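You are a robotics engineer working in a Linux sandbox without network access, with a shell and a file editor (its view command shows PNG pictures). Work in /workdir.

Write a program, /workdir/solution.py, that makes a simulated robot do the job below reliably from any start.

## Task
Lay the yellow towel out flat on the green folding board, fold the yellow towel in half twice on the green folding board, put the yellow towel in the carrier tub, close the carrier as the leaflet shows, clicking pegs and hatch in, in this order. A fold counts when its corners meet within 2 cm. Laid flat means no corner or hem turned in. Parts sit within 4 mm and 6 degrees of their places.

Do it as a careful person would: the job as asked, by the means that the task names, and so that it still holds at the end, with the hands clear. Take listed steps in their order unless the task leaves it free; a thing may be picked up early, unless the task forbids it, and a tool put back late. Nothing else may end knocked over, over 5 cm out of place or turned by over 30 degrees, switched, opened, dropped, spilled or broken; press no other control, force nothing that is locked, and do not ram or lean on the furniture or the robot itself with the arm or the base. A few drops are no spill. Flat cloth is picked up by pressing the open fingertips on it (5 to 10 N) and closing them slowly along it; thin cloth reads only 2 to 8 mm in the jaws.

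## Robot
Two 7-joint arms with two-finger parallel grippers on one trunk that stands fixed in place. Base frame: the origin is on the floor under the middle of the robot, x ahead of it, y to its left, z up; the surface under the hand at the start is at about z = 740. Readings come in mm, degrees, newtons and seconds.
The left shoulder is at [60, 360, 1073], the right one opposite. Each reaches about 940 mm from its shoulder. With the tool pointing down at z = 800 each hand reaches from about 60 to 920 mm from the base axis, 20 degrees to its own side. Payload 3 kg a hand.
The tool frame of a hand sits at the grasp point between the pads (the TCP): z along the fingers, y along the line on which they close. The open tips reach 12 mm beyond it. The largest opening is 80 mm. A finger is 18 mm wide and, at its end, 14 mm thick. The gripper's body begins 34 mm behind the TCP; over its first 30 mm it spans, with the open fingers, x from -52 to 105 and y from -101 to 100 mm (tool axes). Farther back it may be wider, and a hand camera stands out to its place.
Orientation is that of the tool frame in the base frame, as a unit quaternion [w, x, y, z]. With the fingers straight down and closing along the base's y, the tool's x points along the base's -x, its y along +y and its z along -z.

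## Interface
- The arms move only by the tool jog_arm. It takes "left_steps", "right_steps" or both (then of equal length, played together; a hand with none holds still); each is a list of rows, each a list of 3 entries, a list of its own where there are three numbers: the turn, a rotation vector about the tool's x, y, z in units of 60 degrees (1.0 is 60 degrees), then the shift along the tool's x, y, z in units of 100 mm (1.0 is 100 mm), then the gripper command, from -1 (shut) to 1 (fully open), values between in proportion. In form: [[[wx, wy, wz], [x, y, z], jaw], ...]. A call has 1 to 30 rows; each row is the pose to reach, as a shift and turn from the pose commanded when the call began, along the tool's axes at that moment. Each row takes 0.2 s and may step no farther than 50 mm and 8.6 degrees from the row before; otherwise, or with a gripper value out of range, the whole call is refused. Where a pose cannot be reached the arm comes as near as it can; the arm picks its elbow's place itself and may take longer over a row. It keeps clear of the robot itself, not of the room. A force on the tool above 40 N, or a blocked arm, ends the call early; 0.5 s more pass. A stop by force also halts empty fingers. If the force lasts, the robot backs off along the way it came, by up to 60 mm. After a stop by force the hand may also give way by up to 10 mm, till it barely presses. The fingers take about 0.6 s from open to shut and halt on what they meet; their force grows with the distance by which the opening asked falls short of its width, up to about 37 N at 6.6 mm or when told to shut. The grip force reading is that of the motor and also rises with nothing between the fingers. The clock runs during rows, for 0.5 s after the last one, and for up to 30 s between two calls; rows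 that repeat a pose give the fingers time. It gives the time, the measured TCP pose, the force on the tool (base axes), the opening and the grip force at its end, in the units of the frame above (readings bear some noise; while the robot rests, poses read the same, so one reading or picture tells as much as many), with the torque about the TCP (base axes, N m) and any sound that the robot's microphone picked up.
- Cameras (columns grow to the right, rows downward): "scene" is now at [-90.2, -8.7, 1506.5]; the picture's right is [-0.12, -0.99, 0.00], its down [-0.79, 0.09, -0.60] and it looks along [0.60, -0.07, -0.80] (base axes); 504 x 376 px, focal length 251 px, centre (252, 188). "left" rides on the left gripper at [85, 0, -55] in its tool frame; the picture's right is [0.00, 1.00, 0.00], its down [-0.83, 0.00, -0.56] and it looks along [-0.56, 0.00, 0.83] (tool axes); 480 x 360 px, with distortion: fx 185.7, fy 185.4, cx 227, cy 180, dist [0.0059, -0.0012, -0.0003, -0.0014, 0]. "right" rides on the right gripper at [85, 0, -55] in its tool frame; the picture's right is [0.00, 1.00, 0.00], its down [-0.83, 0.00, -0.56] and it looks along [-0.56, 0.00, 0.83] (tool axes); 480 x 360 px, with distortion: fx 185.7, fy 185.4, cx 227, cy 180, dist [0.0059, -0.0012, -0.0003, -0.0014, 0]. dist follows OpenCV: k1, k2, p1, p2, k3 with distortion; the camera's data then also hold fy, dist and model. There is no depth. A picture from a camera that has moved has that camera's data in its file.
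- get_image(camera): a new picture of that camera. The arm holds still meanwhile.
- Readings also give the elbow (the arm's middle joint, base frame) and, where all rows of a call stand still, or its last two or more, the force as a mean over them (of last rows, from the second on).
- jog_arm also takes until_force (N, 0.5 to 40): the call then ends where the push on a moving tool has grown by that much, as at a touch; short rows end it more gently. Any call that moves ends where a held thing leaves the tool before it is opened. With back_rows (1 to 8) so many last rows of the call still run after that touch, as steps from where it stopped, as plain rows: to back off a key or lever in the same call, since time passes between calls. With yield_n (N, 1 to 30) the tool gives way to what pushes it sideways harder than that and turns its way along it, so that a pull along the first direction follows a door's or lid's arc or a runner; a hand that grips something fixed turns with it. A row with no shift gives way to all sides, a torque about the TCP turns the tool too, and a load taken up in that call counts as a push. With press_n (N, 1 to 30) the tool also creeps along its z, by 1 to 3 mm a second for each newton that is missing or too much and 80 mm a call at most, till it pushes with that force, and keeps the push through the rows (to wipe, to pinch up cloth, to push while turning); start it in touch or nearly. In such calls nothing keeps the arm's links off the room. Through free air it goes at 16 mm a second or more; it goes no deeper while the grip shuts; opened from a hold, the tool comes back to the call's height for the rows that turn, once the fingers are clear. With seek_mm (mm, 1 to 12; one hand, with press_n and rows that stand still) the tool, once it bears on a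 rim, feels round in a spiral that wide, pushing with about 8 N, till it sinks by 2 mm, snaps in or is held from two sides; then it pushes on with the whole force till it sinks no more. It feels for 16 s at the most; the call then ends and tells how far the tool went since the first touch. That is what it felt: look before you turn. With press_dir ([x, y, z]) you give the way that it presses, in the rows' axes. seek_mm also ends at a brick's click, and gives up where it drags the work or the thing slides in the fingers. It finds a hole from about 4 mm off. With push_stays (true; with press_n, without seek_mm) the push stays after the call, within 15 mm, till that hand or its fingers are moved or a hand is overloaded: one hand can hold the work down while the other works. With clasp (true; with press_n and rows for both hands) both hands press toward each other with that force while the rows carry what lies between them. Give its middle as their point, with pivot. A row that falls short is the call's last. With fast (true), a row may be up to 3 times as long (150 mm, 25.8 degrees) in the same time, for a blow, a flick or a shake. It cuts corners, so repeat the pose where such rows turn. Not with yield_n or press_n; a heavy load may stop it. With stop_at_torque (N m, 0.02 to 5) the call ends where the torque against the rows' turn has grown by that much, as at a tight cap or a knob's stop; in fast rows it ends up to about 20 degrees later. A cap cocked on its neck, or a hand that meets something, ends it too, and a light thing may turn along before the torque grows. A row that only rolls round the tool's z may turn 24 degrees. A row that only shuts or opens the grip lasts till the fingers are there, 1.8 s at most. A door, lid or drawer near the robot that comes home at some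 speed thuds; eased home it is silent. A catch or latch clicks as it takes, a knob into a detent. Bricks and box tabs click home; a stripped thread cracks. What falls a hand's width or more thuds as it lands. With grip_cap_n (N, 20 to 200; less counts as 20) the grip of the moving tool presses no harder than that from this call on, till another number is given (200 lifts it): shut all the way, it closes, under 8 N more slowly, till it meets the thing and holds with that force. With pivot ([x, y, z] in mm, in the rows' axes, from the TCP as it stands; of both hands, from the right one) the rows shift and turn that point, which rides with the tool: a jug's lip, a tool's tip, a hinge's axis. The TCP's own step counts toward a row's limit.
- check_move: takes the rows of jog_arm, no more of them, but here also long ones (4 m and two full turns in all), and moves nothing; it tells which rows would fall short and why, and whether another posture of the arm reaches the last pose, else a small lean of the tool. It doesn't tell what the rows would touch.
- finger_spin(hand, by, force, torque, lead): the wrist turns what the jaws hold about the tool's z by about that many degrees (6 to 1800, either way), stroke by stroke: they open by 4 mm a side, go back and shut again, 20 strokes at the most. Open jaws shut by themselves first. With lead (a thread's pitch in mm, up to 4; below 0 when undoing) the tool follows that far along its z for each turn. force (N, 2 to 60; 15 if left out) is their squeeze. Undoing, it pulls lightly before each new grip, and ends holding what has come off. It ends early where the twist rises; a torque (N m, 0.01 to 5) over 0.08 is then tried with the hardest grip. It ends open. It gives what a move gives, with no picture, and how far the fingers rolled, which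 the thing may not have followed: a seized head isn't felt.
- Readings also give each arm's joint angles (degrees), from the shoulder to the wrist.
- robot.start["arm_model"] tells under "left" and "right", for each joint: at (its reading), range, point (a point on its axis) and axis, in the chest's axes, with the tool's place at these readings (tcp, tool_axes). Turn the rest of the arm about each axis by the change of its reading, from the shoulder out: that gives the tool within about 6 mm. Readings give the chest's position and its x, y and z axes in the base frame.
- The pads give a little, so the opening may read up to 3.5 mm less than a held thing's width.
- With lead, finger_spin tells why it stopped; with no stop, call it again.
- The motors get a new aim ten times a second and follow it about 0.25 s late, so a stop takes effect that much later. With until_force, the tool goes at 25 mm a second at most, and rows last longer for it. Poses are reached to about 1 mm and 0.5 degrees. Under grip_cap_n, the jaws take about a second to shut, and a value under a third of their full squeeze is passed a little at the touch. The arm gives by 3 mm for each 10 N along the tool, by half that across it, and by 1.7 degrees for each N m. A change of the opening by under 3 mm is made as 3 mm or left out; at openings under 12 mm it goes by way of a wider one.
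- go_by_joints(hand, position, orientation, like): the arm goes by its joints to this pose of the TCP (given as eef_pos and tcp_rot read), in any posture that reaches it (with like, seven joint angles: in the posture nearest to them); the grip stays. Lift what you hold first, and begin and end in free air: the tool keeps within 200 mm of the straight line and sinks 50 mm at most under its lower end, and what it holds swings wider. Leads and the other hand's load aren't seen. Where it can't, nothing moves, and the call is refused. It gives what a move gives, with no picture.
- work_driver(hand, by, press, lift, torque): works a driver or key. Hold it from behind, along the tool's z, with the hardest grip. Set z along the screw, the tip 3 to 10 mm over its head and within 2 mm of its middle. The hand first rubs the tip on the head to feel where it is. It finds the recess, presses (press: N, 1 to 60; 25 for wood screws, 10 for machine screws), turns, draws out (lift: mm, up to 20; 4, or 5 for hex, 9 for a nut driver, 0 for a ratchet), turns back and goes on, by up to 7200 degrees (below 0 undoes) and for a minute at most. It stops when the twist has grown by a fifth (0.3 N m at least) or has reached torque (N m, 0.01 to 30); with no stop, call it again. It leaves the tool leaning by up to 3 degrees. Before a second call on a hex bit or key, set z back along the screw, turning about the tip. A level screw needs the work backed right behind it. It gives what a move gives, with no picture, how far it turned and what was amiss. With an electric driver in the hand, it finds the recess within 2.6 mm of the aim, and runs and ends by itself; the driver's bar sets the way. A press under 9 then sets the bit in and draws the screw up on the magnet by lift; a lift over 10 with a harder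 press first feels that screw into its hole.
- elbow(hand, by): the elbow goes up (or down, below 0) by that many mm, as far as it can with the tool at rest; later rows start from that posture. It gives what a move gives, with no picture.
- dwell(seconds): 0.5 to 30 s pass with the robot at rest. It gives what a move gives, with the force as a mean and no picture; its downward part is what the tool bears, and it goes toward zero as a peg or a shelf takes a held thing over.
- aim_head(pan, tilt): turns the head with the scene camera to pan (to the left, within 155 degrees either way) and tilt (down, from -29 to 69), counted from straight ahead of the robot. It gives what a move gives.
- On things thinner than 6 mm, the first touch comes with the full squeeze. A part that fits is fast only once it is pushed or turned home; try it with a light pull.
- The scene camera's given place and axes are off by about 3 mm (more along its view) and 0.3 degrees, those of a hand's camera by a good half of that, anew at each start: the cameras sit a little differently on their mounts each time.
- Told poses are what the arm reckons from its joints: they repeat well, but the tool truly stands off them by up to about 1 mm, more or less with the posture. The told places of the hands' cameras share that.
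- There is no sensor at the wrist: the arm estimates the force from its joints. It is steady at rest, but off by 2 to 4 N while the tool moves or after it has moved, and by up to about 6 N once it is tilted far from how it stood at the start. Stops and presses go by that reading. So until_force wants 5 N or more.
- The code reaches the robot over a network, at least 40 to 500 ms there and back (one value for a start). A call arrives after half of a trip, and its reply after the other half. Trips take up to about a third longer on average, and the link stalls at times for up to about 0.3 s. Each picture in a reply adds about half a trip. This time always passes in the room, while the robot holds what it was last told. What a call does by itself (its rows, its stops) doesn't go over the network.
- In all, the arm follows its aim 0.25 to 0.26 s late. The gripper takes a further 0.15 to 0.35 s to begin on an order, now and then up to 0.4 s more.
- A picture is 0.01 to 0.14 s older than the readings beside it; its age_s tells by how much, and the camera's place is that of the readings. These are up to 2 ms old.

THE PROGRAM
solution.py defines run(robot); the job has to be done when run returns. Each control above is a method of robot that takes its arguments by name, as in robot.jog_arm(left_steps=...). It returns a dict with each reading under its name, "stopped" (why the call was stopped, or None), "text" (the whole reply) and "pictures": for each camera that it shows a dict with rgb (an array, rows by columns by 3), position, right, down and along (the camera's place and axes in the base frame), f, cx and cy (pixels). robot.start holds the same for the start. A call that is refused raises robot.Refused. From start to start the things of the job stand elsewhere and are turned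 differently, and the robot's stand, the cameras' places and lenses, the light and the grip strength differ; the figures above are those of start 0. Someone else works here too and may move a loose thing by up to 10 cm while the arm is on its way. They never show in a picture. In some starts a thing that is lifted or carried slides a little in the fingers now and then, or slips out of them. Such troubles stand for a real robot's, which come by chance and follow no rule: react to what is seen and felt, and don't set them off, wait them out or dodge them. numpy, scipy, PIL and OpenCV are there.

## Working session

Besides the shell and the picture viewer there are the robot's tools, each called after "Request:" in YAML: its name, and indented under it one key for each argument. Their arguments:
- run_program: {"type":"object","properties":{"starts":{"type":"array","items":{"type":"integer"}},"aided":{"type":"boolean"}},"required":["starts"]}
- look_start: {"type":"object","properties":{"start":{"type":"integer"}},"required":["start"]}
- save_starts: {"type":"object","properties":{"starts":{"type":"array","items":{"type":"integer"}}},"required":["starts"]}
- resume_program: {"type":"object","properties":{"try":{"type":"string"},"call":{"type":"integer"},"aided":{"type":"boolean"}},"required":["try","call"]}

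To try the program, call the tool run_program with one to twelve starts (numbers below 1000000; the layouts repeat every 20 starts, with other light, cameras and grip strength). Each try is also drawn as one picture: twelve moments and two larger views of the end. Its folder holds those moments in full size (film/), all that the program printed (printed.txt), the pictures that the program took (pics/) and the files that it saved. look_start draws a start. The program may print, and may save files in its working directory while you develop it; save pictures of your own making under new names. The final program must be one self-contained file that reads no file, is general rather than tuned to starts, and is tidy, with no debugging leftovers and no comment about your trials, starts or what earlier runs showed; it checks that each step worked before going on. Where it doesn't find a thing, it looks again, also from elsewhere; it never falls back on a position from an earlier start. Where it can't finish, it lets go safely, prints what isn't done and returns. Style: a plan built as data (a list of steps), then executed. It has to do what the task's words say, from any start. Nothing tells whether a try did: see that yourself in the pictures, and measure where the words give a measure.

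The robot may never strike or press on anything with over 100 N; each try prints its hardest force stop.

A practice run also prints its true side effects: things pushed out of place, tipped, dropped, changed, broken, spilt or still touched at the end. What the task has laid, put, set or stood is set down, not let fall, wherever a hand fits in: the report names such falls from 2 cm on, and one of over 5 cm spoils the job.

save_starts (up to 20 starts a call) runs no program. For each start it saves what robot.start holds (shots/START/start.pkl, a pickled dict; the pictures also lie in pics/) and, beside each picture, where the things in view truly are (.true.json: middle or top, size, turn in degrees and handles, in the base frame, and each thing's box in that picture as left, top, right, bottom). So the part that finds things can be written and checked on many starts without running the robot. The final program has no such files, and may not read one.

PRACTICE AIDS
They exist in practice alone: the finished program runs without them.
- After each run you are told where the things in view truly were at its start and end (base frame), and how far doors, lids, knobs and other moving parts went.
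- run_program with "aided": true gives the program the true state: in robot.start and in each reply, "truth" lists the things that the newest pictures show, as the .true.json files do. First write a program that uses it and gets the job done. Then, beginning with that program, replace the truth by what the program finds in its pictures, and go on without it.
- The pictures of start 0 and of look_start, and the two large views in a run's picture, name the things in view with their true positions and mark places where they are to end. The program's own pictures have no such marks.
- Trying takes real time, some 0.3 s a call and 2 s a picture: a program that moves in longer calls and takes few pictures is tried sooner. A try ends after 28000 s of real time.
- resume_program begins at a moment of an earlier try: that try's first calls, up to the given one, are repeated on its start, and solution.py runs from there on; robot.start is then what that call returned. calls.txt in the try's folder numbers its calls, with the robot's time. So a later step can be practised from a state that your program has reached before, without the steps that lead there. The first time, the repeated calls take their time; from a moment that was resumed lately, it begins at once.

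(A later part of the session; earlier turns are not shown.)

```bash
cd /workdir/dev; cat p5_find.py
```

```text
# ---------------------------------------------------------------- finding the rigid things

def upright(pose, z, yaw=None):
    return level(pose[0, 3], pose[1, 3], z, heading(pose[:, 0]) if yaw is None else yaw)


def best_fit(fits, least):
    """The pose that fits best, if it fits well enough."""
    pose, score = max(fits, key=lambda fit: fit[1], default=(None, 0))
    LASTSCORE[0] = score
    return pose if score >= least else None
LASTSCORE=[0]


def fit_closely(picture, layer, edges, guess, reaches, wall=0.0):
    """Fit on the guess's level; a hand camera then gets to set the height too, as its own is a little off."""
    pose, agree = fit_edges(picture, layer, edges, guess, reaches, wall=wall)
    if picture.hand is not None and agree > 0.2:
        closer, better = fit_edges(picture, layer, edges, pose, reaches[-1:] * 2, (0, 1, 2, 5), wall)
        if abs(closer[2, 3] - pose[2, 3]) < 10:
            return closer, better
    return pose, agree


def find_board(picture, known=()):
    green = picture.colour('green').clip(0.2, 0.8)
    mask = cv2.dilate(((green > 0.5) | (picture.colour('yellow') > 0.6)).astype(np.uint8), np.ones((3, 3))) > 0
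    guesses = [*known, *(upright(patch, TABLE, wrap(heading(patch[:, 0]) + 90, 180))
                         for patch in picture.patches(mask, BOARD_TOP, (380, 600), (270, 450)))]
    edges = rectangle(150, 205, 16, 10, corner=10)
    return best_fit([fit_closely(picture, green, edges, guess, reaches, 16)
                     for guess in guesses for reaches in ((40, 14, 6), (14, 6))], 0.5)


def find_tub(picture, known=()):
    patches = picture.patches(picture.colour('blue') > 0.5, TABLE + 40, (200, 450), (160, 330))
    guesses = [*known, *(upright(patch, TABLE) for patch in patches)]
    edges = rectangle(128, 98, 62, 6, corner=8)
    edges = edges[np.abs(edges[:, 1]) > 24]
    return best_fit([fit_closely(picture, picture.mix(-1, 0, 1), edges, guess, reaches, 62)
                     for guess in guesses for reaches in ((40, 14, 5), (14, 5))], 0.5)


def find_cover(picture, known=()):
    """From the blue handle, then the two round holes, then the slots; those suffice once the holes are filled."""
    holes = np.vstack([circle(85, 13.25, PLATE, 18, -1), circle(-80, 24, PLATE, 30, -1)])
    slots = np.vstack([rectangle(28, 2, PLATE, 14, (x, side * y), outward=-1)
                       for x in (-75, 0, 75) for side in (-1, 1) for y in (48, 60, 72)])
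    handle = rectangle(7, 35, 110, 4, corner=2)
    guesses, fits = list(known), []
    for z in {TABLE, known[0][2, 3]} if known else COVER_LEVELS:
        for patch in picture.patches(picture.colour('blue') > 0.5, z + 100, (55, 130), (8, 70)):
            guess = upright(patch, z, heading(patch[:, 0]) + 90)
            guesses.append(fit_edges(picture, picture.mix(-1, 0, 1), handle, guess, (10, 5), wall=9)[0])
    for guess in guesses:
        for end in (guess, guess @ level(0, 0, 0, 180)):
            pose, agree = fit_edges(picture, picture.light, holes, end, (14, 6))
            if picture.hand is not None and agree > 0.3:
                pose, agree = fit_closely(picture, picture.light, np.vstack([holes, slots]), pose, (3.5, 2.5))
            fits.append((pose, agree))
        if known and picture.hand is not None and span(guess[:3, 3], known[0][:3, 3]) < 20:
            same_end = guess @ level(0, 0, 0, 180 * (guess[:, 0] @ known[0][:, 0] < 0))
            fits.append(fit_closely(picture, picture.light, np.vstack([holes, slots]), same_end, (5, 3.5, 2.5)))
    return best_fit(fits, 0.6)


def find_leaflet(picture, known=()):
    """The sheet's frame, from the tub drawn for its first step and then from its outline."""
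    width, height = SHEET
    edges = rectangle(height / 2, width / 2, 0, 12, middle=(height / 2, 0), corner=10)
    drawn = np.array([height / 2 + 45, 145, 0])
    lean = turn(Y, SHEET_LEAN - 90)
    patches = picture.patches(picture.colour('blue') > 0.6, TABLE + (lean @ drawn)[2], (55, 130), (40, 100))
    guesses = [*known, *(frame(patch[:3, 3] - lean @ drawn, lean) for patch in patches)]
    return best_fit([fit_edges(picture, picture.light, edges, guess, (25, 12, 8)) for guess in guesses], 0.5)


def find_block(picture, kind, known=()):
    _, (half_x, half_y, top) = SHAPES[kind][0]
    wood = picture.colour('wood')
    wood = np.where(wood < 1.9, wood, 0).clip(0, 0.8)
    if kind == 'bottle-block':
        wood = np.maximum(wood, picture.colour('lime').clip(0, 0.8))
    solid = cv2.morphologyEx((wood > 0.5).astype(np.uint8), cv2.MORPH_OPEN, np.ones((3, 3))) > 0
    patches = picture.patches(solid, TABLE + top / 2, (2 * half_x - 15, 2 * half_x + 22), (2 * half_y - 10, 105))
    edges = rectangle(half_x, half_y, top, 6, corner=3)
    fits = [fit_edges(picture, wood, edges, guess, (12, 6), wall=top)
            for guess in [*known, *(upright(patch, TABLE) for patch in patches)]]
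    return best_fit([(pose, agree * np.isfinite(picture.sample(wood, carry(pose, edges[None, :, :3]))).mean())
                     for pose, agree in fits], 0.6)


def part_masks(picture, kind):
    """Where a small part of that kind surely is, and from 0 to 1 how much of each pixel shows one."""
    if kind == 'peg':
        red = picture.colour('red') * (picture.chroma @ [1, 0.85] > 0)
        return (red > 0.42) & (picture.mix(1, -1, 0) > 32), np.clip((red - 0.1) / 0.75, 0, 1)
    green = np.clip((picture.colour('lime') - 0.2) / 0.55, 0, 1)
    if kind == 'hatch':
        return green > 0.6, green
    tint = cv2.GaussianBlur(picture.chroma, (0, 0), 0.6)
    pale = tint[..., 1] - tint[..., 0]
    pale -= np.median(pale[np.abs(pale) < 0.1])
    pale *= (pale < 0.55) & (tint[..., 1] > -0.04)
    both = np.maximum(np.clip((pale - 0.04) / 0.08, 0, 1), green).astype(np.float32)
    return pale > 0.1, cv2.morphologyEx(both, cv2.MORPH_CLOSE, np.ones((3, 3)))


def lying(x, y, z, yaw):
    """A turned body with its tip toward yaw and its x up."""
    return frame([x, y, z], turn(Z, yaw) @ turn(Y, -90))


def fit_part(picture, mask, kind, guess, turns=(0,)):
    """Fit a lying or standing part on the level of the guess; a lying bottle must show its green cap."""
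    x, y, z = guess[:3, 3]
    if abs(guess[2, 2]) > 0.7:
        profile = PROFILES[kind][-2:] if kind == 'bottle' else PROFILES[kind]
        return fit_shape(picture, mask, profile, lambda at: frame([*at, z], guess[:3, :3]), [(x, y)], (4, 4))
    guesses = [(x, y, heading(-guess[:, 2]) + by) for by in turns]
    profile = PROFILES[kind][2:] if kind == 'bottle' else PROFILES[kind]
    pose, overlap = fit_shape(picture, mask, profile, lambda at: lying(at[0], at[1], z, at[2]), guesses, (4, 4, 15))
    if kind == 'bottle':
        cap = picture.sample(picture.colour('lime'), carry(pose, [lattice([0, 6, 12], [-6, 0, 6], [-35, -38, -41])]))
        overlap -= 0.2 * np.clip(1 - np.nansum(cap) / cap.size / 0.4, 0, 1)
    return pose, overlap


def stances(kind, floor):
    """The ways in which a part can rest on a thing, as poses above its top."""
    if kind == 'hatch':
        return [frame([0, 0, 19.5])]
    if floor == kind + '-block':
        return [frame([0, 0, 8.5 if kind == 'peg' else 42])]
    return [lying(0, 0, RADII[kind], 0)] + [frame([0, 0, 8.5], turn(X, 180))] * (kind == 'peg')


class Eyes:
    """The cameras, and the places of the things as they show them."""

    def __init__(self, robot, hands):
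        self.robot, self.hands, self.things = robot, hands, hands.things
        self.white = {}
        self.mounts = {hand: [] for hand in HANDS}

    def take(self, camera):
        raw = self.robot.get_image(camera=camera)['pictures'][camera]
        held = (self.hands.pose(camera), self.hands.opening(camera)) if camera in HANDS else ()
        picture = Picture(raw, self.white.get(camera), *held)
        self.white[camera] = picture.white
        if held:
            mount = picture.place_by_pads() if picture.opening > OPEN - 1 else None
            if mount is not None:
                self.mounts[camera].append(mount)
            picture.mask_hand()
            if self.mounts[camera]:
                picture.position += picture.hand[:3, :3] @ (np.median(self.mounts[camera], 0) - CAMERA_AT)
        return picture

    def overviews(self, head):
        """Pictures of the whole table: from the head, then from the hands at more and more places."""
        if head:
            for hand in HANDS:
                self.hands.park(hand)
            yield self.take('scene')
        for x, y, yaw in ((480, 230, 0), (620, 400, -30), (620, 60, 0), (420, 450, 0)):
            for hand in self.hands.free():
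                rotation = tool(yaw * SIDE[hand], 20 - CAMERA_LEAN)
                self.hands.travel(hand, frame([x, y * SIDE[hand], 1120] - rotation @ CAMERA_AT, rotation), opening=OPEN)
                yield self.take(hand)

    def tops(self):
        """The heights of the level tops on which something may rest."""
        return {'table': TABLE, **{name: pose[2, 3] + SHAPES[name][0][1][2] for name, pose in self.things.items()
                                   if name in ('board', 'cover', *BLOCKS)}}

    def floor(self, point):
        """The name of the highest top at a place."""
        over = [(z, name) for name, z in self.tops().items() if name == 'table'
                or (np.abs(carry(np.linalg.inv(self.things[name]), point)[:2]) < SHAPES[name][0][1][:2]).all()]
        return max(over)[1]

    def in_sight(self, picture, point, without):
        sight = point + np.outer(np.arange(15, 300, 8), unit(picture.position - point))
        return clearance(np.hstack([sight, np.zeros((len(sight), 1))])[None], self.hands.obstacles(without))[0] > -4

    def find_part(self, picture, name, known):
        kind = kind_of(name)
        core, mask = part_masks(picture, kind)
        fits = [fit_part(picture, mask, kind, pose) for pose in known]
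        sizes = {'peg': ((9, 55), (6, 42)), 'hatch': ((45, 90), (35, 75)), 'bottle': ((32, 135), (25, 70))}[kind]
        for floor, z in self.tops().items():
            for stance in stances(kind, floor):
                for patch in picture.patches(core, z + stance[2, 3], *sizes):
                    if self.floor(patch[:3, 3]) == floor and self.in_sight(picture, patch[:3, 3], [name]):
                        for end in (0, 180)[:1 + (abs(stance[2, 2]) < 0.7)]:
                            guess = patch @ frame([0, 0, 0], turn(Z, end) @ stance[:3, :3])
                            fits.append(fit_part(picture, mask, kind, guess, range(-75, 90, 25)))
        others = [pose for other, pose in self.things.items() if other != name and kind_of(other) == kind]
        fits = [(pose, overlap - 0.1 * (pose[2, 2] < -0.7) - 0.1 * any(span(pose[:3, 3], old[:3, 3]) > 40 for old in known))
                for pose, overlap in fits if all(span(pose[:3, 3], other[:3, 3]) > 18 for other in others)]
        return best_fit(fits, 0.45 if picture.hand is None else 0.55)

    def find(self, picture, name):
        """Note a thing's place if the picture shows it."""
        known = [self.things[name]] if name in self.things else []
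        seen = picture.seen
        if name != 'leaflet' and 'leaflet' in self.things:
            sheet = lattice(np.linspace(22, 300, 20), np.linspace(-205, 205, 30), [0])
            picture.seen = seen & ~picture.cover_up(carry(self.things['leaflet'], sheet), 0)
        if kind_of(name) in PROFILES:
            pose = self.find_part(picture, name, known)
        elif name == 'cover':
            pose = find_cover(picture, known)
        elif name in BLOCKS:
            pose = find_block(picture, name, known)
        else:
            pose = {'board': find_board, 'tub': find_tub, 'leaflet': find_leaflet}[name](picture, known)
        picture.seen = seen
        if pose is not None and name in LARGE:
            rest = min(COVER_LEVELS if name == 'cover' else [TABLE], key=lambda z: abs(z - pose[2, 3]))
            pose = upright(pose, rest) if abs(rest - pose[2, 3]) < 4 or name != 'cover' else pose
        if pose is not None:
            self.things[name] = pose
            if name == 'cover' and pose[2, 3] == TABLE + SEAT:
                self.things['tub'] = upright(pose, TABLE, wrap(heading(pose[:, 0]), 180))
        return pose is not None

    def survey(self, names, head=True, least=1, beside=()):
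        """Look over the table, in at least so many pictures, till these things have been seen; gives those missing.

        The things beside them are noted where they happen to be in view.
        """
        missing = set(names)
        for count, picture in enumerate(self.overviews(head), 1):
            for name in (*beside, *names):
                again = name in beside or count <= least and name not in LARGE
                if (again or name in missing) and self.find(picture, name):
                    missing.discard(name)
            if not missing and count >= least:
                break
        return missing

    def take_stock(self):
        """The small parts that are not seen now are searched for again when their turn comes."""
        missing = self.survey(['leaflet', *LARGE, *BLOCKS, *list(HOMES)[1:]], least=3) & set(LARGE)
        if missing:
            raise Trouble(f"not to be seen: {', '.join(sorted(missing))}")

    def shift_of(self, name):
        """How a large thing has been moved since it was looked at, as far as the head can tell."""
        before = self.things[name]
        if not self.find(self.take('scene'), name) or span(self.things[name][:3, 3], before[:3, 3]) < 20:
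            self.things[name] = before
        return self.things[name] @ np.linalg.inv(before)

    def look(self, name, hands=None):
        """Look at a thing from close by, searching for it first if it is not where it was."""
        distance, height = {'board': (330, 16), 'tub': (230, 62), 'cover': (230, PLATE)}.get(name, (180, 0))
        for attempt in range(4):
            if name in self.things:
                before = self.things[name][:3, 3]
                hand, pose, angles = self.hands.viewpoint(before + height * Z, distance, hands or self.hands.free(),
                                                          slant=0 if height else 17, without=[name])
                self.hands.travel(hand, pose, angles, opening=OPEN)
                if self.find(self.take(hand), name):
                    if span(self.things[name][:3, 3], before) < 45:
                        return self.things[name]
                    continue
            if self.survey([name], head=attempt == 0, beside=BLOCKS * (name not in LARGE)):
                break
        raise Trouble(f'the {name} cannot be made out')
```

```bash
cd /workdir/dev; cat p7_parts.py
```

```text
# ---------------------------------------------------------------- handling the rigid parts

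Grip = collections.namedtuple('Grip', 'pose width opening fits price')
Reach = collections.namedtuple('Reach', 'cost pose angles')
Move = collections.namedtuple('Move', 'cost hand grip take put origin goal')
NOWHERE = Reach(np.inf, None, None)

# Each part's place: the thing it goes into, its pose there, and how deep it sinks in.
HOMES = {
    'cover': ('tub', frame([0, 0, SEAT]), 9.0),
    'peg near': ('cover', frame([-146, 0, 17]), 18.0),
    'peg far': ('cover', frame([146, 0, 17]), 18.0),
    'hatch': ('cover', frame([-80, 0, PLATE + 12.7]), 6.8),
    'bottle': ('cover', frame([85, 0, PLATE + 32]), 11.0),
}
CLICKING = ('peg', 'hatch')
REGRIP = 1.5


def grips(kind):
    """The ways to hold a part, as the tool in the part's frame; those for tight spots have a price."""
    if kind == 'cover':
        return [Grip(frame([0, 0, 102], tool(yaw, lean)), 14, 40, True, 0)
                for yaw in (-90, 90) for lean in (0, -15, 15, -30, 30)]
    leans = {'peg': (3, 6, 12, 20, 60, 75, 90, 105, 120, 135), 'hatch': (0, 15, 30),
             'bottle': (0, 20, 40, 55, 65, 75, 90, 105, 120)}[kind]
    width, ways = 2 * RADII[kind], []
    for lean in sorted({sign * lean for lean in leans for sign in (-1, 1)}):
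        cosine, sine = abs(np.cos(np.radians(lean))), abs(np.sin(np.radians(lean)))
        end_on = abs(lean) <= 30
        along = 15 if kind == 'bottle' else (TIP * cosine + 9 * sine - 5.5) * end_on
        rise = max(TIP * sine + 9 * cosine + 1.5 - RADII[kind], 5 * (kind == 'peg' and end_on)) * (kind != 'hatch')
        shifts = (0, -15, -34) if kind == 'bottle' and abs(lean) > 50 else (0,)
        for shift, more in itertools.product(shifts, (0,) if end_on else (0, 3, 6.5)):
            if rise + more < 7:
                pose = frame([-np.sign(lean) * (rise + more), 0, along + shift], tool(0, lean))
                ways += [Grip(pose, width, width + slack, kind != 'peg' or end_on, more / 6 - shift / 100 + price)
                         for slack, price in ((20, 0), (9, 0.5))]
    for side in (-90, 90):
        if kind == 'bottle':
            ways.append(Grip(frame([17, 0, -5.5], turn(X, side) @ tool(0, -90)), 75, OPEN, False, 3))
        if kind == 'peg':
            for skew, middle, width, price in ((0, -9, 35, 0.3), (20, -8, 35, 1), (-20, -8, 35, 1), (70, 0, 23, 1), (-70, 0, 23, 1)):
                ways += [Grip(frame([rise, 0, middle], turn(X, side + skew) @ tool(0, -90)), width, width + slack, False,
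                              price + more) for rise in (3.5, 6) for slack, more in ((18, 0), (9, 0.5))]
    return ways


def outline_balls(kind):
    """A thing as points all over its boxes."""
    return np.vstack([lattice(*(np.linspace(a, b, int((b - a) / 40) + 2) for a, b in zip(low, high)), [0])
                      for low, high in SHAPES[kind]])


def hover(pose, share=1.0):
    """Where the hand waits and looks before it takes something, or a share of the way there."""
    return shifted(pose, share * (65 * Z if pose[2, 2] < -0.85 else 28 * Z - 42 * pose[:3, 2]))


class Parts:
    """Taking, re-gripping and fitting the cover, the pegs, the hatch and the bottle."""

    def __init__(self, hands, eyes):
        self.hands, self.eyes, self.things = hands, eyes, hands.things
        self.held = None
        self.fitted = {}
        self.missed = collections.defaultdict(list)

    def home(self, name):
        base, pose, _ = HOMES[name]
        return self.things[base] @ pose

    def rests(self, name):
        """Free places where a part can be set down to be gripped anew."""
        kind, board, cover = kind_of(name), self.things['board'], self.things['cover']
        if kind == 'cover':
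            places = [board @ level(0, y, 16, yaw) for y in (40, -20) for yaw in range(0, 360, 45)]
        elif kind == 'hatch':
            places = [board @ frame([x, y, 16 + 19.5]) for x, y in ((0, 40), (0, -60))]
        else:
            places = [board @ lying(0, 20, 16 + RADII[kind], yaw) for yaw in range(0, 360, 30)]
        if kind == 'peg':
            places += [cover @ lying(x, side * 79, PLATE + 10, -90 * side) for x in (-37.5, 37.5, 100) for side in (-1, 1)]
        return self.vacant(name, places, ('board', 'cover'))

    def vacant(self, name, places, floors):
        room = clearance(posed(outline_balls(kind_of(name)), places), self.hands.obstacles([name, *floors])[1:])
        return [place for place, free in zip(places, room) if free > 15]

    def reaches(self, name, places, ways):
        """The best way to each grip at each place, by hand, place and grip. The part lies at the first place."""
        hands, best = self.hands, collections.defaultdict(lambda: NOWHERE)
        groups = collections.defaultdict(list)
        spins = np.array([level(0, 0, 0, spin) for spin in ([0] if name == 'cover' else range(0, 360, 9))])
        for (where, place), (how, grip) in itertools.product(enumerate(places), enumerate(ways)):
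            poses = place @ spins[::1 if abs(place[2, 2]) < 0.7 else 2] @ grip.pose
            usable = (np.abs(poses[:, 2, 1]) < (0.32 if where == 0 else 0.17)) & (poses[:, 2, 2] < 0.02)
            groups[grip.opening] += [(where, how, pose) for pose in poses[usable]]
        for opening, group in filter(lambda item: item[1], groups.items()):
            wheres, hows, poses = (np.array(column) for column in zip(*group))
            balls = posed(hand_balls(opening, 2), poses)
            free = clearance(balls, hands.obstacles([name])) > 0.5
            if not free.any():
                continue
            wheres, hows, poses, balls = wheres[free], hows[free], poses[free], balls[free]
            risk = 1.0 * (clearance(balls, hands.obstacles([name], 3.5)) < 0.5)
            for missed in self.missed[name]:
                risk += 2 * (np.abs((poses[:, :3, 1:3] * missed[:3, 1:3]).sum(1)).min(1) > 0.93)
            prices = 0.3 * (1 + poses[:, 2, 2]) + 2 * np.abs(poses[:, 2, 1]) + risk * (wheres == 0)
            shares = [0.7 if np.allclose(place, self.home(name)) else 1.0 for place in places]
            courses = [[hover(pose, shares[where]), hover(pose, 0.35), pose] for where, pose in zip(wheres, poses)]
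            for hand in HANDS:
                costs, angles = hands.rate(hand, courses, opening, [name])
                for where, how, pose, cost, posture in zip(wheres, hows, poses, costs + prices, angles):
                    if cost < best[hand, where, how].cost:
                        best[hand, where, how] = Reach(cost, pose, posture)
        return best

    def moves(self, name, places):
        """A function that gives the best move of a part between two of the places, by their numbers."""
        ways = grips(kind_of(name))
        takes = self.reaches(name, places[:1], ways)
        costs = [min(takes[hand, 0, how].cost for hand in HANDS) + grip.price for how, grip in enumerate(ways)]
        ways = [grip for how, grip in enumerate(ways) if not grip.price or how in np.argsort(costs)[:8]]
        best = self.reaches(name, places, ways)

        def move(start, end, home=False):
            options = [Move(best[hand, start, how].cost + best[hand, end, how].cost + grip.price, hand, grip,
                            best[hand, start, how], best[hand, end, how], places[start], None if home else places[end])
                       for hand in HANDS for how, grip in enumerate(ways) if grip.fits or not home]
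            return min(options, key=lambda option: option.cost)
        return move

    def plan(self, name):
        """The next move of a part: straight home if one grip serves both ends, else to a rest on the way."""
        places = [self.things[name], self.home(name), *self.rests(name)]
        move, rests = self.moves(name, places), range(2, len(places))
        onward = {rest: move(rest, 1, True).cost + REGRIP for rest in rests}
        onward = {rest: min(onward[rest], *(move(rest, other).cost + REGRIP + onward[other] for other in rests))
                  for rest in rests}
        direct = move(0, 1, True)
        hides_home = name == 'cover' and places[0][2, 3] > BOARD_TOP + 10
        chains = [] if hides_home else [(direct.cost, direct)]
        chains += [(move(0, rest).cost + onward[rest], move(0, rest)) for rest in rests]
        cost, first = min(chains, key=lambda chain: chain[0], default=(np.inf, direct))
        log('PLAN', name, 'direct', direct.cost, 'best', cost, first.hand, first.goal[:3, 3] if first.goal is not None else 'home', *([] if not np.isfinite(cost) else ['take z', (first.take.pose[:3, 2] * 10).round().astype(int), first.take.cost, 'put z', (first.put.pose[:3, 2] * 10).round().astype(int), first.put.cost, 'w', first.grip.width, first.grip.opening]))
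        if not np.isfinite(cost):
            raise Trouble(f'there is no way to take the {name} to its place')
        return first

    def put_aside(self, name, away):
        """Lift a thing and set it down a little farther that way."""
        places = self.vacant(name, [shifted(self.things[name], far * away + aside * np.cross(Z, away))
                                    for far, aside in lattice((45, 70), (0, -30, 30))], ())
        move = self.moves(name, [self.things[name], *places])
        best = min((move(0, end + 1) for end in range(len(places))), key=lambda option: option.cost, default=NOWHERE)
        if not np.isfinite(best.cost):
            raise Trouble(f'there is no room to put the {name} aside')
        self.take(name, best)
        self.set_down(best.put, best.goal)

    def check_hold(self):
        name, move = self.held
        if not move.grip.width - 5 < self.hands.opening(move.hand) < move.grip.width + 3:
            raise Trouble(f'the {name} is not in the jaws as it should be')

    def take(self, name, move):
        """Look at a part once more from above it, then grip and lift it."""
        hands, hand, before = self.hands, move.hand, self.things[name]
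        hands.travel(hand, hover(move.take.pose), move.take.angles, OPEN)
        picture = self.eyes.take(hand)
        if not self.eyes.find(picture, name):
            raise Trouble(f'the {name} is no longer where it was')
        now, sight = self.things[name], unit(before[:3, 3] - picture.position)
        goal, shift = now @ np.linalg.inv(before) @ move.take.pose, (now - before)[:3, 3]
        if sight[2] > -0.4:
            across = unit(np.cross(sight, Z))
            goal = shifted(move.take.pose, across * (across @ shift))
        elif name != 'cover' and now[2, 2] * before[2, 2] > 0.7:
            goal = shifted(move.take.pose, shift)
        log('CORR', name, goal[:3, 3] - move.take.pose[:3, 3], angle_between(goal, move.take.pose), LASTSCORE[0] * 100)
        if np.linalg.norm((goal - move.take.pose)[:3, 3]) > 14 or angle_between(goal, move.take.pose) > 14:
            raise Trouble(f'the {name} has moved')
        self.missed[name].append(goal)
        hands.move(hand, hover(goal), hold=2, opening=move.grip.opening)
        hands.move(hand, hover(goal, 0.4), step=15, until_force=12)
        hands.move(hand, goal, step=5, until_force=10)
        hands.jaws([hand], *np.arange(move.grip.opening - 3.5, move.grip.width - 4, -3.5), 0)
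        self.held = name, move._replace(take=move.take._replace(pose=goal), origin=now)
        self.check_hold()
        hands.load[hand] = posed(outline_balls(kind_of(name)), [np.linalg.inv(move.grip.pose)])[0]
        del self.things[name]
        hands.move(hand, shifted(goal, 12 * Z), shifted(goal, 45 * Z), step=8)
        self.check_hold()
        self.missed[name].clear()

    def carry_to(self, reach, height):
        """Bring what is held to that height above a tool pose."""
        hand, above = self.held[1].hand, shifted(reach.pose, height * Z)
        self.hands.travel(hand, above, self.hands.arms[hand].refine(above[None], reach.angles[None])[0][0])

    def let_go(self):
        hands, (_, move) = self.hands, self.held
        pose = hands.pose(move.hand)
        hands.jaws([move.hand], min(hands.opening(move.hand) + 5, OPEN), move.grip.opening)
        self.held, hands.load[move.hand] = None, NO_LOAD
        hands.through({move.hand: [hover(pose, 0.35), hover(pose, 0.7)]}, step=12)

    def set_down(self, reach, place):
        name, move = self.held
        self.carry_to(reach, 40)
        if self.hands.opening(move.hand) > 3:
            self.hands.through({move.hand: [shifted(reach.pose, -0.5 * Z)]}, step=3, until_force=7)
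            self.things[name] = place
        self.let_go()

    def put_back(self):
        """Set what is still held down where it was taken; if the grip failed or lost it, just open."""
        if self.held:
            move = self.held[1]
            if len(self.hands.load[move.hand]) and self.hands.opening(move.hand) > 3:
                self.hands.through({move.hand: [shifted(self.hands.pose(move.hand), 40 * Z)]}, step=8)
                self.set_down(move.take, move.origin)
            else:
                self.let_go()

    def push(self, hand, force, rows, **options):
        """Press straight down; tells if the arm could do so."""
        down = (-Z @ self.hands.pose(hand)[:3, :3]).tolist()
        stopped = self.hands.jaws([hand], *[0] * rows, press_n=force, press_dir=down, **options)
        log('PUSH', force, options, self.hands.pose(hand)[:3, 3])
        return not stopped and 'out of reach' not in self.hands.reading['text']

    def push_till_snap(self, hand, *forces):
        for force in forces:
            if 'snap' in self.hands.heard or not self.push(hand, force, 8):
                break

    def line_up(self, reach, height):
        """Bring a held part above its hole, and look past it at the cover; gives the reach that leads in."""
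        hands, (name, move) = self.hands, self.held
        for _ in range(3):
            self.carry_to(reach, height)
            self.check_hold()
            before, picture = self.things['cover'], self.eyes.take(move.hand)
            picture.seen &= ~picture.cover_up(carry(picture.hand, hands.load[move.hand][:, :3]), 6)
            if not self.eyes.find(picture, 'cover') or self.things['cover'][2, 3] != before[2, 3]:
                self.things['cover'] = before
                log('LINE', name, 'unseen', LASTSCORE[0] * 100)
            aimed, reach = reach, reach._replace(pose=self.things['cover'] @ np.linalg.inv(before) @ reach.pose)
            log('LINE', name, (reach.pose - aimed.pose)[:3, 3], angle_between(reach.pose, aimed.pose), LASTSCORE[0] * 100)
            if span(reach.pose[:3, 3], aimed.pose[:3, 3]) < 7:
                return reach
        raise Trouble(f'the hole for the {name} cannot be made out')

    def sink(self, reach):
        """Lower what is held into its place, feeling for the way if it lands on the rim; tells if it has clicked."""
        hands, (name, move) = self.hands, self.held
        depth = HOMES[name][2]
        if name == 'cover':
            self.carry_to(reach, depth + 22)
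        else:
            reach = self.line_up(reach, depth + 22 + 17 * (name == 'bottle'))
        self.check_hold()
        hands.forget('snap')
        hands.through({move.hand: [shifted(reach.pose, rise * Z) for rise in (depth + 14, -7)]}, step=2, until_force=7)
        lack = (hands.pose(move.hand) - reach.pose)[2, 3]
        log('LACK', (hands.pose(move.hand) - reach.pose)[:3, 3], hands.force(move.hand), np.array(hands.reading[move.hand + '_wrist_torque']) * 100)
        entered = depth - (4.5 if name == 'cover' else 3.5)
        if entered < lack < depth + 25:
            self.push(move.hand, 12, 2, seek_mm=7)
            lack = (hands.pose(move.hand) - reach.pose)[2, 3]
            log('LACK', (hands.pose(move.hand) - reach.pose)[:3, 3])
        if not -5.5 < lack < entered and 'snap' not in hands.heard:
            raise Trouble(f'the {name} does not go in')
        if kind_of(name) in CLICKING:
            self.push_till_snap(move.hand, 11, 17, 24)
            lack = (hands.pose(move.hand) - reach.pose)[2, 3]
            log('LACK', (hands.pose(move.hand) - reach.pose)[:3, 3])
            found = frame(at_height(hands.pose(move.hand)[:3, 3], reach.pose[2, 3]), reach.pose[:3, :3])
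            self.things['cover'] = shifted(self.things['cover'], (found - reach.pose)[:3, 3])
            self.fitted[name] = move.hand, reach._replace(pose=np.linalg.inv(self.things['cover']) @ found)
        self.things[name] = self.home(name)
        self.let_go()
        return 'snap' in hands.heard and lack < 4

    def press_home(self, name):
        """Push on a part's top with the shut fingertips; tells how far it then stands proud."""
        hands, (hand, reach) = self.hands, self.fitted[name]
        pose = self.things['cover'] @ reach.pose
        if span(hands.pose(hand)[:3, 3], pose[:3, 3]) > 30:
            hands.travel(hand, hover(pose, 0.7), reach.angles)
        top = self.home(name)[2, 3] + PROFILES[kind_of(name)][-1][0]
        pose = frame(at_height(pose[:3, 3], top + np.abs(pose[2, :3]) @ [9, 0, TIP]), pose[:3, :3])
        hands.move(hand, shifted(pose, 28 * Z), opening=0, hold=4)
        hands.forget('snap')
        hands.through({hand: [shifted(pose, -2 * Z)]}, step=3, until_force=7)
        self.push_till_snap(hand, 14, 22, 30)
        lack = (hands.pose(hand) - pose)[2, 3]
        log('PROUD', name, lack)
        hands.through({hand: [shifted(pose, 30 * Z)]}, step=12)
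        return lack

    def check_place(self, name):
        """See that a part lies where it belongs; the carrier may have shifted a little under it."""
        home = self.home(name)
        pose = self.eyes.look(name)
        log('CHECK', name, (pose - home)[:3, 3], LASTSCORE[0] * 100, self.hands.heard)
        if name == 'cover':
            fine = span(pose[:3, 3], home[:3, 3]) < 15 and abs((pose - home)[2, 3]) < 4 and angle_between(pose, home) < 6
        else:
            if span(pose[:3, 3], home[:3, 3]) > 4:
                self.eyes.look('cover')
            fine = np.linalg.norm((pose - self.home(name))[:3, 3]) < 5 and pose[2, 2] > 0.99
        if not fine:
            raise Trouble(f'the {name} is not in its place')

    def insert(self, name):
        """Bring a part into its place, by way of rests where it has to be gripped anew; tells if it has clicked."""
        if name != 'cover':
            self.eyes.look('cover')
        for _ in range(5):
            self.eyes.look(name)
            move = self.plan(name)
            if move.goal is None and name == 'cover':
                self.eyes.look('tub', [move.hand])
                move = self.plan(name)
            self.take(name, move)
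            if move.goal is None:
                return self.sink(move.put)
            self.set_down(move.put, move.goal)
        raise Trouble(f'the {name} never came to lie so that it could be fitted')

    def place(self, name):
        self.insert(name)
        self.check_place(name)

    def click_in(self, name):
        """A part that has clicked is never pulled out again, only pressed; so are the others if one came loose."""
        hands = self.hands
        if name in self.fitted or not self.insert(name):
            clicked, lack = 'snap' in hands.heard, self.press_home(name)
            clicked |= 'snap' in hands.heard
            if lack > (3.5 if clicked else 1.2):
                if not clicked:
                    del self.fitted[name]
                raise Trouble(f'the {name} does not click in')
        if 'pop' in hands.heard:
            hands.forget('pop')
            for other in self.fitted:
                if self.press_home(other) > 3.5:
                    raise Trouble(f'the {other} has come loose')
```

```bash
cd /workdir/dev; cat p4_robot.py; cat p8_plan.py d6.py devtail.py
```

```text
# ---------------------------------------------------------------- moving

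class Hands:
    """The two arms, moved in absolute poses and kept clear of the known things."""

    def __init__(self, robot):
        self.robot = robot
        self.reading = robot.start
        chest = frame(self.reading['chest position'], np.array(self.reading['chest axes'], float).T)
        self.arms = {hand: Arm(self.reading['arm_model'][hand], chest) for hand in HANDS}
        self.grip = dict.fromkeys(HANDS, OPEN)
        self.load = dict.fromkeys(HANDS, NO_LOAD)
        self.things = {}
        self.heard = ''
        self.chance = np.random.default_rng(0)

    def pose(self, hand):
        w, x, y, z = self.reading[hand + '_tcp_rot']
        return frame(self.reading[hand + '_eef_pos'], Rotation.from_quat([x, y, z, w]).as_matrix())

    def angles(self, hand):
        return np.array(self.reading[hand + '_joint angles'], float)

    def opening(self, hand):
        return self.reading[hand + '_opening']

    def force(self, hand):
        return np.array(self.reading[hand + '_contact_force'], float)

    def forget(self, sound):
        self.heard = self.heard.replace(sound, '')

    def free(self):
        return [hand for hand in HANDS if not len(self.load[hand])]

    def obstacles(self, without=(), widen=0.0):
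        """The table, then the things; those may be widened to the sides."""
        boxes = [box(frame([0, 0, TABLE]), (230, -1500, -100), (1500, 1500, 0))]
        for name, pose in self.things.items():
            if name not in without:
                more = widen * (np.abs(pose[2, :3]) < 0.7)
                boxes += [box(pose, low - more, high + more) for low, high in SHAPES[kind_of(name)]]
        return boxes

    def room(self, hand, angles, opening, without=(), load=None, margin=0.0):
        """Least distance of arm, hand and load from the obstacles, for each posture."""
        poses, links = self.arms[hand].links(angles)
        balls = np.vstack([hand_balls(opening, margin), self.load[hand] if load is None else load])
        return clearance(np.concatenate([posed(balls, poses), links], 1), self.obstacles(without))

    def rate(self, hand, courses, opening, without=()):
        """How awkward and how tight each course of poses is for the empty hand, and the posture to begin it in."""
        courses = np.asarray(courses)
        first, costs = self.arms[hand].postures(courses[:, 0])
        usable = np.flatnonzero(np.isfinite(costs))
        angles, room = first[usable], np.inf
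        for poses in courses[usable % len(courses)].transpose(1, 0, 2, 3):
            angles, strain = self.arms[hand].refine(poses, angles)
            costs[usable] = np.maximum(costs[usable], strain)
            room = np.minimum(room, self.room(hand, angles, opening, without, NO_LOAD, 16))
        costs[usable] += np.where(room < -14.5, np.inf, np.clip(-room, 0, None) ** 2 / 100)
        return easiest(first, costs)[::-1]

    def choose(self, hands, courses, opening, prices=0.0):
        """The best of some courses: the hand, the course's number and the posture to begin it in."""
        rated = {hand: self.rate(hand, courses, opening) for hand in hands}
        cost, hand, number = min((cost, hand, number) for hand in hands
                                 for number, cost in enumerate(rated[hand][0] + prices))
        if cost > 1.5: log('CHOOSE', hand, number, cost)
        if not np.isfinite(cost):
            raise Trouble(f'there is no room to work at {courses[0][0][:3, 3].round()}')
        return hand, number, rated[hand][1][number]

    def follow(self, paths, **options):
        """Play rows of (pose, opening) for one or both hands; tells why it stopped, if it did."""
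        count = len(next(iter(paths.values())))
        origins = {hand: self.pose(hand) for hand in paths}
        for first in range(0, count, 30):
            steps = {}
            for hand, path in paths.items():
                rows = path[first:first + 30]
                local = np.linalg.inv(origins[hand]) @ np.array([pose for pose, _ in rows])
                turns = np.degrees(Rotation.from_matrix(local[:, :3, :3]).as_rotvec()) / 60
                steps[hand + '_steps'] = [[spin.tolist(), (pose[:3, 3] / 100).tolist(), 2 * float(opening) / OPEN - 1]
                                          for spin, pose, (_, opening) in zip(turns, local, rows)]
                origins[hand], self.grip[hand] = rows[-1]
            self.reading = self.robot.jog_arm(**steps, **options)
            self.heard += str(self.reading.get('heard') or '')
            if self.reading['stopped']:
                return self.reading['stopped']
        return None

    def through(self, ways, step=40.0, opening=None, hold=0, **options):
        """Go along straight lines through lists of poses, the hands keeping pace."""
        here = {hand: self.pose(hand) for hand in ways}
        paths = {hand: [] for hand in ways}
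        for goals in zip(*ways.values()):
            legs = list(zip(ways, goals))
            count = int(max(max(np.linalg.norm(goal[:3, 3] - here[hand][:3, 3]) / step,
                                angle_between(here[hand], goal) / 8) for hand, goal in legs)) + 1
            for hand, goal in legs:
                grip = self.grip[hand] if opening is None else opening
                paths[hand] += [(blend(here[hand], goal, (row + 1) / count), grip) for row in range(count)]
                here[hand] = goal
        return self.follow({hand: path + path[-1:] * hold for hand, path in paths.items()}, **options)

    def move(self, hand, *poses, within=6.0, **options):
        """Go through the poses; being stopped on the way or falling short is trouble."""
        stopped = self.through({hand: poses}, **options)
        if stopped or np.linalg.norm((self.pose(hand) - poses[-1])[:3, 3]) > within:
            raise Trouble(f"the {hand} hand was {stopped or 'at the end of its reach'}")

    def jaws(self, hands, *openings, **options):
        return self.follow({hand: [(self.pose(hand), opening) for opening in openings] for hand in hands}, **options)

    def swing(self, hand, pose, angles, halvings=3):
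        """Go by the joints to a pose in a given posture; in two halves where the way bends much or is refused."""
        postures = np.linspace(self.angles(hand), angles, 9)
        path = self.arms[hand].forward(postures)[0]
        bow = path[:, :3, 3] - np.linspace(path[0], path[-1], 9)[:, :3, 3]
        if not halvings or np.linalg.norm(bow, axis=1).max() < 190 and path[:, 2, 3].min() > path[::8, 2, 3].min() - 40:
            x, y, z, w = Rotation.from_matrix(pose[:3, :3]).as_quat()
            try:
                self.reading = self.robot.go_by_joints(hand=hand, position=pose[:3, 3].tolist(),
                                                       orientation=[w, x, y, z], like=angles.tolist())
                if self.reading['stopped']:
                    raise Trouble(f"the {hand} hand was {self.reading['stopped']}")
                return
            except self.robot.Refused:
                if not halvings:
                    raise
        self.swing(hand, path[4], postures[4], halvings - 1)
        self.swing(hand, pose, angles, halvings - 1)

    def rises(self, hand, pose, posture):
        """The free poses above one, each with its price and its posture; a cramped wrist may tilt as it rises."""
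        arm, found = self.arms[hand], []
        hinge = np.cross(pose[:3, 3] - arm.points[0], Z)
        least = min(self.room(hand, posture[None], self.grip[hand])[0], 5) - 2
        for tilt in (0, 0.2):
            above, angles, worst = pose, posture[None], 0.0
            for lift in np.arange(0, max(1100 - pose[2, 3], 1), 17.0):
                if lift:
                    above = frame(pose[:3, 3] + lift * Z, turn(hinge, tilt * lift) @ pose[:3, :3])
                    angles, (strain,) = arm.refine(above[None], angles, 6)
                    worst = max(worst, min(strain, 20))
                    if worst > 6 and lift > 35 or self.room(hand, angles, self.grip[hand])[0] < least:
                        break
                if lift or not tilt:
                    found.append((lift + 4 * max(CRUISE - above[2, 3], 0) + 20 * worst + 300 * tilt, above, angles[0]))
            if lift > 120:
                break
        return found

    def route(self, hand, goal, angles, scatter):
        """A clear swing to above a goal, roomy and short if may be: where to leave, a posture on the way, where to arrive.

        The posture on the way is picked from some that scatter by so many degrees about the direct swing.
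        """
        arm, count = self.arms[hand], np.arange(25)
        pairs = sorted(itertools.product(self.rises(hand, self.pose(hand), self.angles(hand))[::2],
                                         self.rises(hand, goal, angles)), key=lambda pair: pair[0][0] + pair[1][0])
        for (gain, slack), (leave, arrive) in itertools.product(((6, 2), (0, 6)), pairs[:5] if scatter else pairs):
            first, last = leave[2], arrive[2]
            vias = (first + last)[None] / 2
            if scatter:
                vias = first + self.chance.uniform(0.2, 1, (400, 1)) * (last - first) + self.chance.normal(0, scatter, (400, 7))
                places = arm.forward(vias)[0][:, :3, 3]
                detours = sum(np.linalg.norm(places - end[1][:3, 3], axis=1) for end in (leave, arrive))
                usable = (places[:, 0] > 300) & (np.abs(places[:, 2] - 1100) < 190) & (arm.strain(vias)[0] < 2.5)
                vias = vias[[number for number in detours.argsort() if usable[number]]]
            paths = np.concatenate([np.linspace(first, vias, 13, axis=1), np.linspace(vias, last, 13, axis=1)[:, 1:]], 1)
            room = self.room(hand, paths.reshape(-1, 7), self.grip[hand]).reshape(-1, len(count))
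            need = np.minimum(room[:, :1] + gain * count, room[:, -1:] + gain * count[::-1]) - slack
            fine = (room >= np.clip(need, 4, 30)).all(1)
            if fine.any():
                return leave[1], vias[fine][0], arrive[1], last
        return None

    def cross(self, hand, goal, angles, scatter):
        """Go up, across by the joints, and down to a pose; tells whether there was a way."""
        route = self.route(hand, goal, angles, scatter)
        if not route:
            return False
        leave, via, arrive, last = route
        if leave[2, 3] > self.pose(hand)[2, 3] + 3:
            self.move(hand, leave, within=40)
        try:
            if scatter:
                log('   via', via.round())
                self.swing(hand, self.arms[hand].forward(via[None])[0][0], via)
            self.swing(hand, arrive, last)
        except self.robot.Refused:
            log('   refused', arrive[:3, 3], last.round())
            return False
        if arrive[2, 3] > goal[2, 3] + 1:
            self.move(hand, goal, step=30)
        return True

    def lift_off(self):
        """Raise the hands that are down among the things."""
        for hand in HANDS:
            if self.pose(hand)[2, 3] < CRUISE:
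                self.through({hand: [shifted(self.pose(hand), 30 * Z)]}, step=10)

    def rest_pose(self, hand):
        return frame([160, 960 * SIDE[hand], 1080], tool(80 * SIDE[hand]))

    def park(self, hand):
        if np.linalg.norm(self.pose(hand)[:3, 3] - self.rest_pose(hand)[:3, 3]) > 20:
            self.travel(hand, self.rest_pose(hand), alone=False)

    def travel(self, hand, goal, angles=None, opening=None, alone=True):
        """Go through free air to a pose, if need be by way of a place above the table."""
        if alone:
            self.park(OTHER[hand])
        if opening is not None and abs(opening - self.grip[hand]) > 1:
            self.jaws([hand], opening)
        if angles is None:
            angles = self.arms[hand].solve([goal])[0][0]
        if not any(self.cross(hand, goal, angles, scatter) for scatter in (0, 15, 25, 0, 25, 35, 35)):
            raise Trouble(f'the {hand} hand finds no way to {goal[:3, 3].round()}')

    def viewpoint(self, target, distance, hands=HANDS, slant=0.0, without=(), yaws=range(-180, 180, 30)):
        """The hand, pose and posture that best show the target from that far, near that slant."""
        choices = lattice(yaws, (0, 17, CAMERA_LEAN, 50))
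        poses, eyes = [], []
        for facing, lean in choices:
            rotation = tool(facing, lean - CAMERA_LEAN)
            eyes.append(target - distance * tool(facing, lean)[:, 2])
            poses.append(frame(eyes[-1] - rotation @ CAMERA_AT, rotation))
        sight = target + np.linspace(0.25, 1, 12)[None, :, None] * (np.array(eyes) - target)[:, None]
        hidden = clearance(np.dstack([sight, np.full(sight.shape[:2], 15.0)]), self.obstacles(without)[1:]) < 0
        price = np.abs(choices[:, 0]) / 150 + np.abs(choices[:, 1] - slant) / 30 + 5 * hidden
        best = []
        for hand in hands:
            angles, strain = self.arms[hand].solve(poses)
            cost = price + strain + np.where(self.room(hand, angles, OPEN) < 20, np.inf, 0)
            cost += span(self.pose(hand)[:3, 3], target) / 1500
            best.append((cost.min(), hand, poses[cost.argmin()], angles[cost.argmin()]))
        cost, hand, pose, angles = min(best, key=lambda choice: choice[0])
        if not np.isfinite(cost):
            raise Trouble(f'no hand can look at {np.round(target)}')
        return hand, pose, angles




# ---------------------------------------------------------------- the job

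# back: how many steps earlier the work is taken up again after trouble.
Step = collections.namedtuple('Step', 'words worker action arguments back', defaults=((), 0))

PLAN = [
    Step('find the things', 'eyes', 'take_stock'),
    Step('lay the towel out flat on the board', 'towel', 'lay_flat'),
    Step('fold the towel in half', 'towel', 'fold_once', back=1),
    Step('bring the corners of the first fold together', 'towel', 'even_up', back=2),
    Step('make room for the second fold', 'job', 'make_room'),
    Step('fold the towel in half again', 'towel', 'fold_twice', back=2),
    Step('bring the corners of the second fold together', 'towel', 'match_corners'),
    Step('put the towel in the tub', 'towel', 'stow'),
    Step('see that the towel lies in the tub', 'towel', 'check_stowed', back=1),
    Step('set the cover on the tub', 'parts', 'place', ('cover',)),
    Step('click the near peg in', 'parts', 'click_in', ('peg near',)),
    Step('click the far peg in', 'parts', 'click_in', ('peg far',)),
    Step('click the hatch in', 'parts', 'click_in', ('hatch',)),
    Step('stand the bottle in the cover', 'parts', 'place', ('bottle',)),
    Step('take the hands away', 'job', 'retire'),
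]
TRIES = 4


class Job:
    """Works through a plan, trying a step again after trouble."""

    def __init__(self, robot):
        self.hands = Hands(robot)
        self.eyes = Eyes(robot, self.hands)
        self.towel, self.parts, self.job = Towel(self.hands, self.eyes), Parts(self.hands, self.eyes), self

    def make_room(self):
        for _ in range(3):
            self.eyes.look('cover')
            movable = [name for name in self.towel.in_the_way() if name in HOMES]
            if not movable:
                return
            self.eyes.look(movable[0])
            self.parts.put_aside(movable[0], -self.towel.shape.left)

    def retire(self):
        for hand in HANDS:
            self.hands.park(hand)

    def attempt(self, action, *arguments):
        """Run an action; tells what went wrong, if anything did."""
        try:
            action(*arguments)
        except Exception as setback:
            log('TROUBLE', repr(setback), '' if isinstance(setback, Trouble) else traceback.format_exc()[-600:])
            return str(setback) or repr(setback)
        return None

    def recover(self):
        """Set down what is held, and leave the hands open and off the things."""
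        for action in (self.parts.put_back, self.towel.release, self.hands.lift_off):
            self.attempt(action)

    def execute(self, plan):
        """Gives the steps that are not done."""
        failures, number = collections.Counter(), 0
        while number < len(plan):
            step = plan[number]
            log('==', step.words, self.hands.robot.n)
            trouble = self.attempt(getattr(getattr(self, step.worker), step.action), *step.arguments)
            if trouble is None:
                number += 1
                continue
            print(f'Could not {step.words}: {trouble}.')
            self.recover()
            failures[number] += 1
            if failures[number] == TRIES:
                self.attempt(self.retire)
                break
            number -= step.back
        return plan[number:]


def run(robot):
    left = Job(robot).execute(PLAN)
    print('Not done: ' + '; '.join(step.words for step in left) + '.' if left else 'The job is done.')
def run(robot):
    import os; global VARIANT
    n = int(os.getcwd().split('start')[-1].split('/')[0])
    VARIANT = ((0, 0.2, 62, 0), (0, 0.32, 62, 0), (0, 0.2, 62, 40), (0, 0.32, 62, 40))[n % 4]; log('VARIANT', VARIANT)
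    robot = Spy(robot); job = Job(robot)
    left = job.execute(PLAN)
    if left and len(left) > 6:
        log('NOT DONE', left[0].words); left = job.execute(PLAN[-6:])
    log('END', robot.n, robot.last['time'], [s.words for s in left])
    print(len(left), 'steps left')


# ================================================================ development only
import pickle, time, traceback, builtins
def log(*a):
    with open('log.txt', 'a') as f:
        f.write(' '.join(np.array2string(x, precision=1, suppress_small=True, max_line_width=300, separator=',').replace(' ', '').replace('\n', '') if isinstance(x, np.ndarray) else f'{x:.1f}' if isinstance(x, float) else str(x) for x in a) + '\n')
class Spy:
    def __init__(s, robot):
        s.r, s.start, s.Refused, s.n, s.last, s.truth = robot, robot.start, robot.Refused, 0, robot.start, robot.start.get('truth')
    def __getattr__(s, name):
        def call(**kw):
            s.n += 1
            try:
                r = getattr(s.r, name)(**kw)
            except s.Refused as e:
                log(f'#{s.n}', name, 'REFUSED', str(e)[:200], np.round(kw.get('like', 0)).astype(int)); raise
            if name == 'get_image':
                if 'truth' in r: s.truth = r['truth']
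                p = dict(r['pictures'][kw['camera']]); p['rgb'] = cv2.imencode('.png', p['rgb'])[1]
                pickle.dump(dict(cam=kw['camera'], pic=p, truth=r.get('truth'), reading={k: v for k, v in s.last.items() if k not in ('pictures', 'truth', 'text')}), open(f'shot{s.n:03d}.pkl', 'wb'))
                log(f'#{s.n} picture', kw['camera'])
            elif 'time' in r:
                s.last = r
                hs = [kw['hand']] if 'hand' in kw else [h for h in HANDS if h + '_steps' in kw]
                extra = {k: v for k, v in kw.items() if k not in ('left_steps', 'right_steps', 'hand', 'position', 'orientation', 'like')}
                for h in hs:
                    log(f'#{s.n} t{r["time"]:.0f}', name[:3], h[0], np.array(r[h + '_eef_pos']), 'F', np.array(r[h + '_contact_force']).round().astype(int), 'op', r[h + '_opening'], 'g', round(r[h + '_gripper_force']), 'J', np.round(r[h + '_joint angles']).astype(int), ('like %s' % np.round(kw['like']).astype(int).tolist()) if 'like' in kw and np.abs(np.array(kw['like']) - r[h + '_joint angles']).max() > 8 else '', extra or '')
                for l in r['text'].split('\n'):
                    if not l.startswith(('left_', 'right_', 'chest', 'head', 'time', 'left joints', 'right joints', 'truth', 'stops so far')): log('    |', l[:260])
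            return r
        return call
    def true(s, name):
        t = [x for x in s.truth or [] if x['name'] == name]
        t = [x for x in t if 'centre' in x] or [dict(x, centre=x['top']) for x in t]
        return t or [x for x in s.start.get('truth') or [] if x['name'] == name and 'centre' in x]
    def towel(s):
        t = [x for x in s.truth or [] if x['name'] == 'yellow towel' and 'own_corners' in x]
        if t:
            C = np.array(t[0]['own_corners']); d = lambda i, j: round(float(np.linalg.norm((C[i] - C[j])[:2])), 1)
            g = max(d(i, j) for i in range(4) for j in range(4)); I = lambda v: v.round().astype(int)
            if g < 80: log('   TRUE4 BL', I(C[1]), 'TL', I(C[2] - C[1]), 'TR', I(C[3] - C[1]), 'BR', I(C[0] - C[1]), 'GAP', g)
            elif d(1, 2) < 80: log('   TRUE2 B', I(C[[1, 0], :2]), 'T-B', I((C[[2, 3]] - C[[1, 0]])[:, :2]))
            else: log('   TRUE1', I(C[[2, 3, 0, 1], :2]), 'z', C[2, 2], t[0]['top_z'], t[0]['lies_open'] * 100)
MODEL = {'left': {'at': [4.62, 5.75, 3.71, 122.81, -0.43, 51.37, 8.68], 'range': [[-164.0, 164.0], [-99.0, 99.0], [-164.0, 164.0], [6.0, 174.0], [-164.0, 164.0], [-33.0, 179.0], [-209.0, 119.0]], 'point': [[60.0, 360.0, 0.0], [60.0, 360.0, 0.0], [91.6, 357.4, 314.4], [172.8, 345.5, 306.2], [520.6, 293.5, 131.4], [520.6, 293.5, 131.4], [607.8, 280.3, 24.5]], 'axis': [[0.0, 0.0, -1.0], [0.0806, 0.9967, 0.0], [-0.0999, 0.0081, -0.995], [0.1447, 0.9895, -0.0065], [-0.7732, 0.1172, 0.6232], [0.1494, 0.9888, -0.0006], [-0.0013, 0.0008, 1.0]], 'slides': [False, False, False, False, False, False, False], 'tcp': [607.9, 280.2, -75.5], 'tool_axes': [[-1.0, -0.0015, -0.0013], [-0.0015, 1.0, -0.0008], [0.0013, -0.0008, -1.0]]}, 'right': {'at': [15.6, 4.52, 5.15, 116.25, -0.47, 59.26, 20.98], 'range': [[-164.0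, 164.0], [-99.0, 99.0], [-164.0, 164.0], [6.0, 174.0], [-164.0, 164.0], [-33.0, 179.0], [-209.0, 119.0]], 'point': [[60.0, -360.0, 0.0], [60.0, -360.0, 0.0], [84.0, -353.3, 315.0], [160.9, -324.1, 308.6], [508.6, -191.5, 183.1], [508.6, -191.5, 183.1], [590.8, -160.0, 76.1]], 'axis': [[0.0, 0.0, 1.0], [-0.2689, 0.9632, 0.0], [0.0758, 0.0212, 0.9969], [-0.3541, 0.9352, 0.0071], [0.8025, 0.3077, -0.5113], [-0.358, 0.9337, 0.0], [-0.0001, -0.0001, -1.0]], 'slides': [False, False, False, False, False, False, False], 'tcp': [590.8, -160.0, -23.9], 'tool_axes': [[-1.0, 0.0, 0.0001], [0.0, 1.0, -0.0001], [-0.0001, -0.0001, -1.0]]}}
def resumed(robot):
    """Hands etc. for a resumed try; things from the truth."""
    robot = Spy(robot)
    r = robot.dwell(seconds=0.5); robot.start = dict(r, arm_model=MODEL)
    H = Hands(robot); E = Eyes(robot, H)
    for h in HANDS: H.grip[h] = min(80, max(0, round(H.opening(h))))
    return robot, H, E, Towel(H, E), Parts(H, E)
NAMES = {'cover': 'carrier cover', 'tub': 'carrier tub', 'peg': 'cover peg', 'hatch': 'feeding hatch', 'bottle': 'drinking bottle'}
def report(robot, H, *names):
    for n in names:
        log('   TRUE', n, *[np.round(t['centre']).astype(int) for t in robot.true(NAMES[kind_of(n)])])
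```

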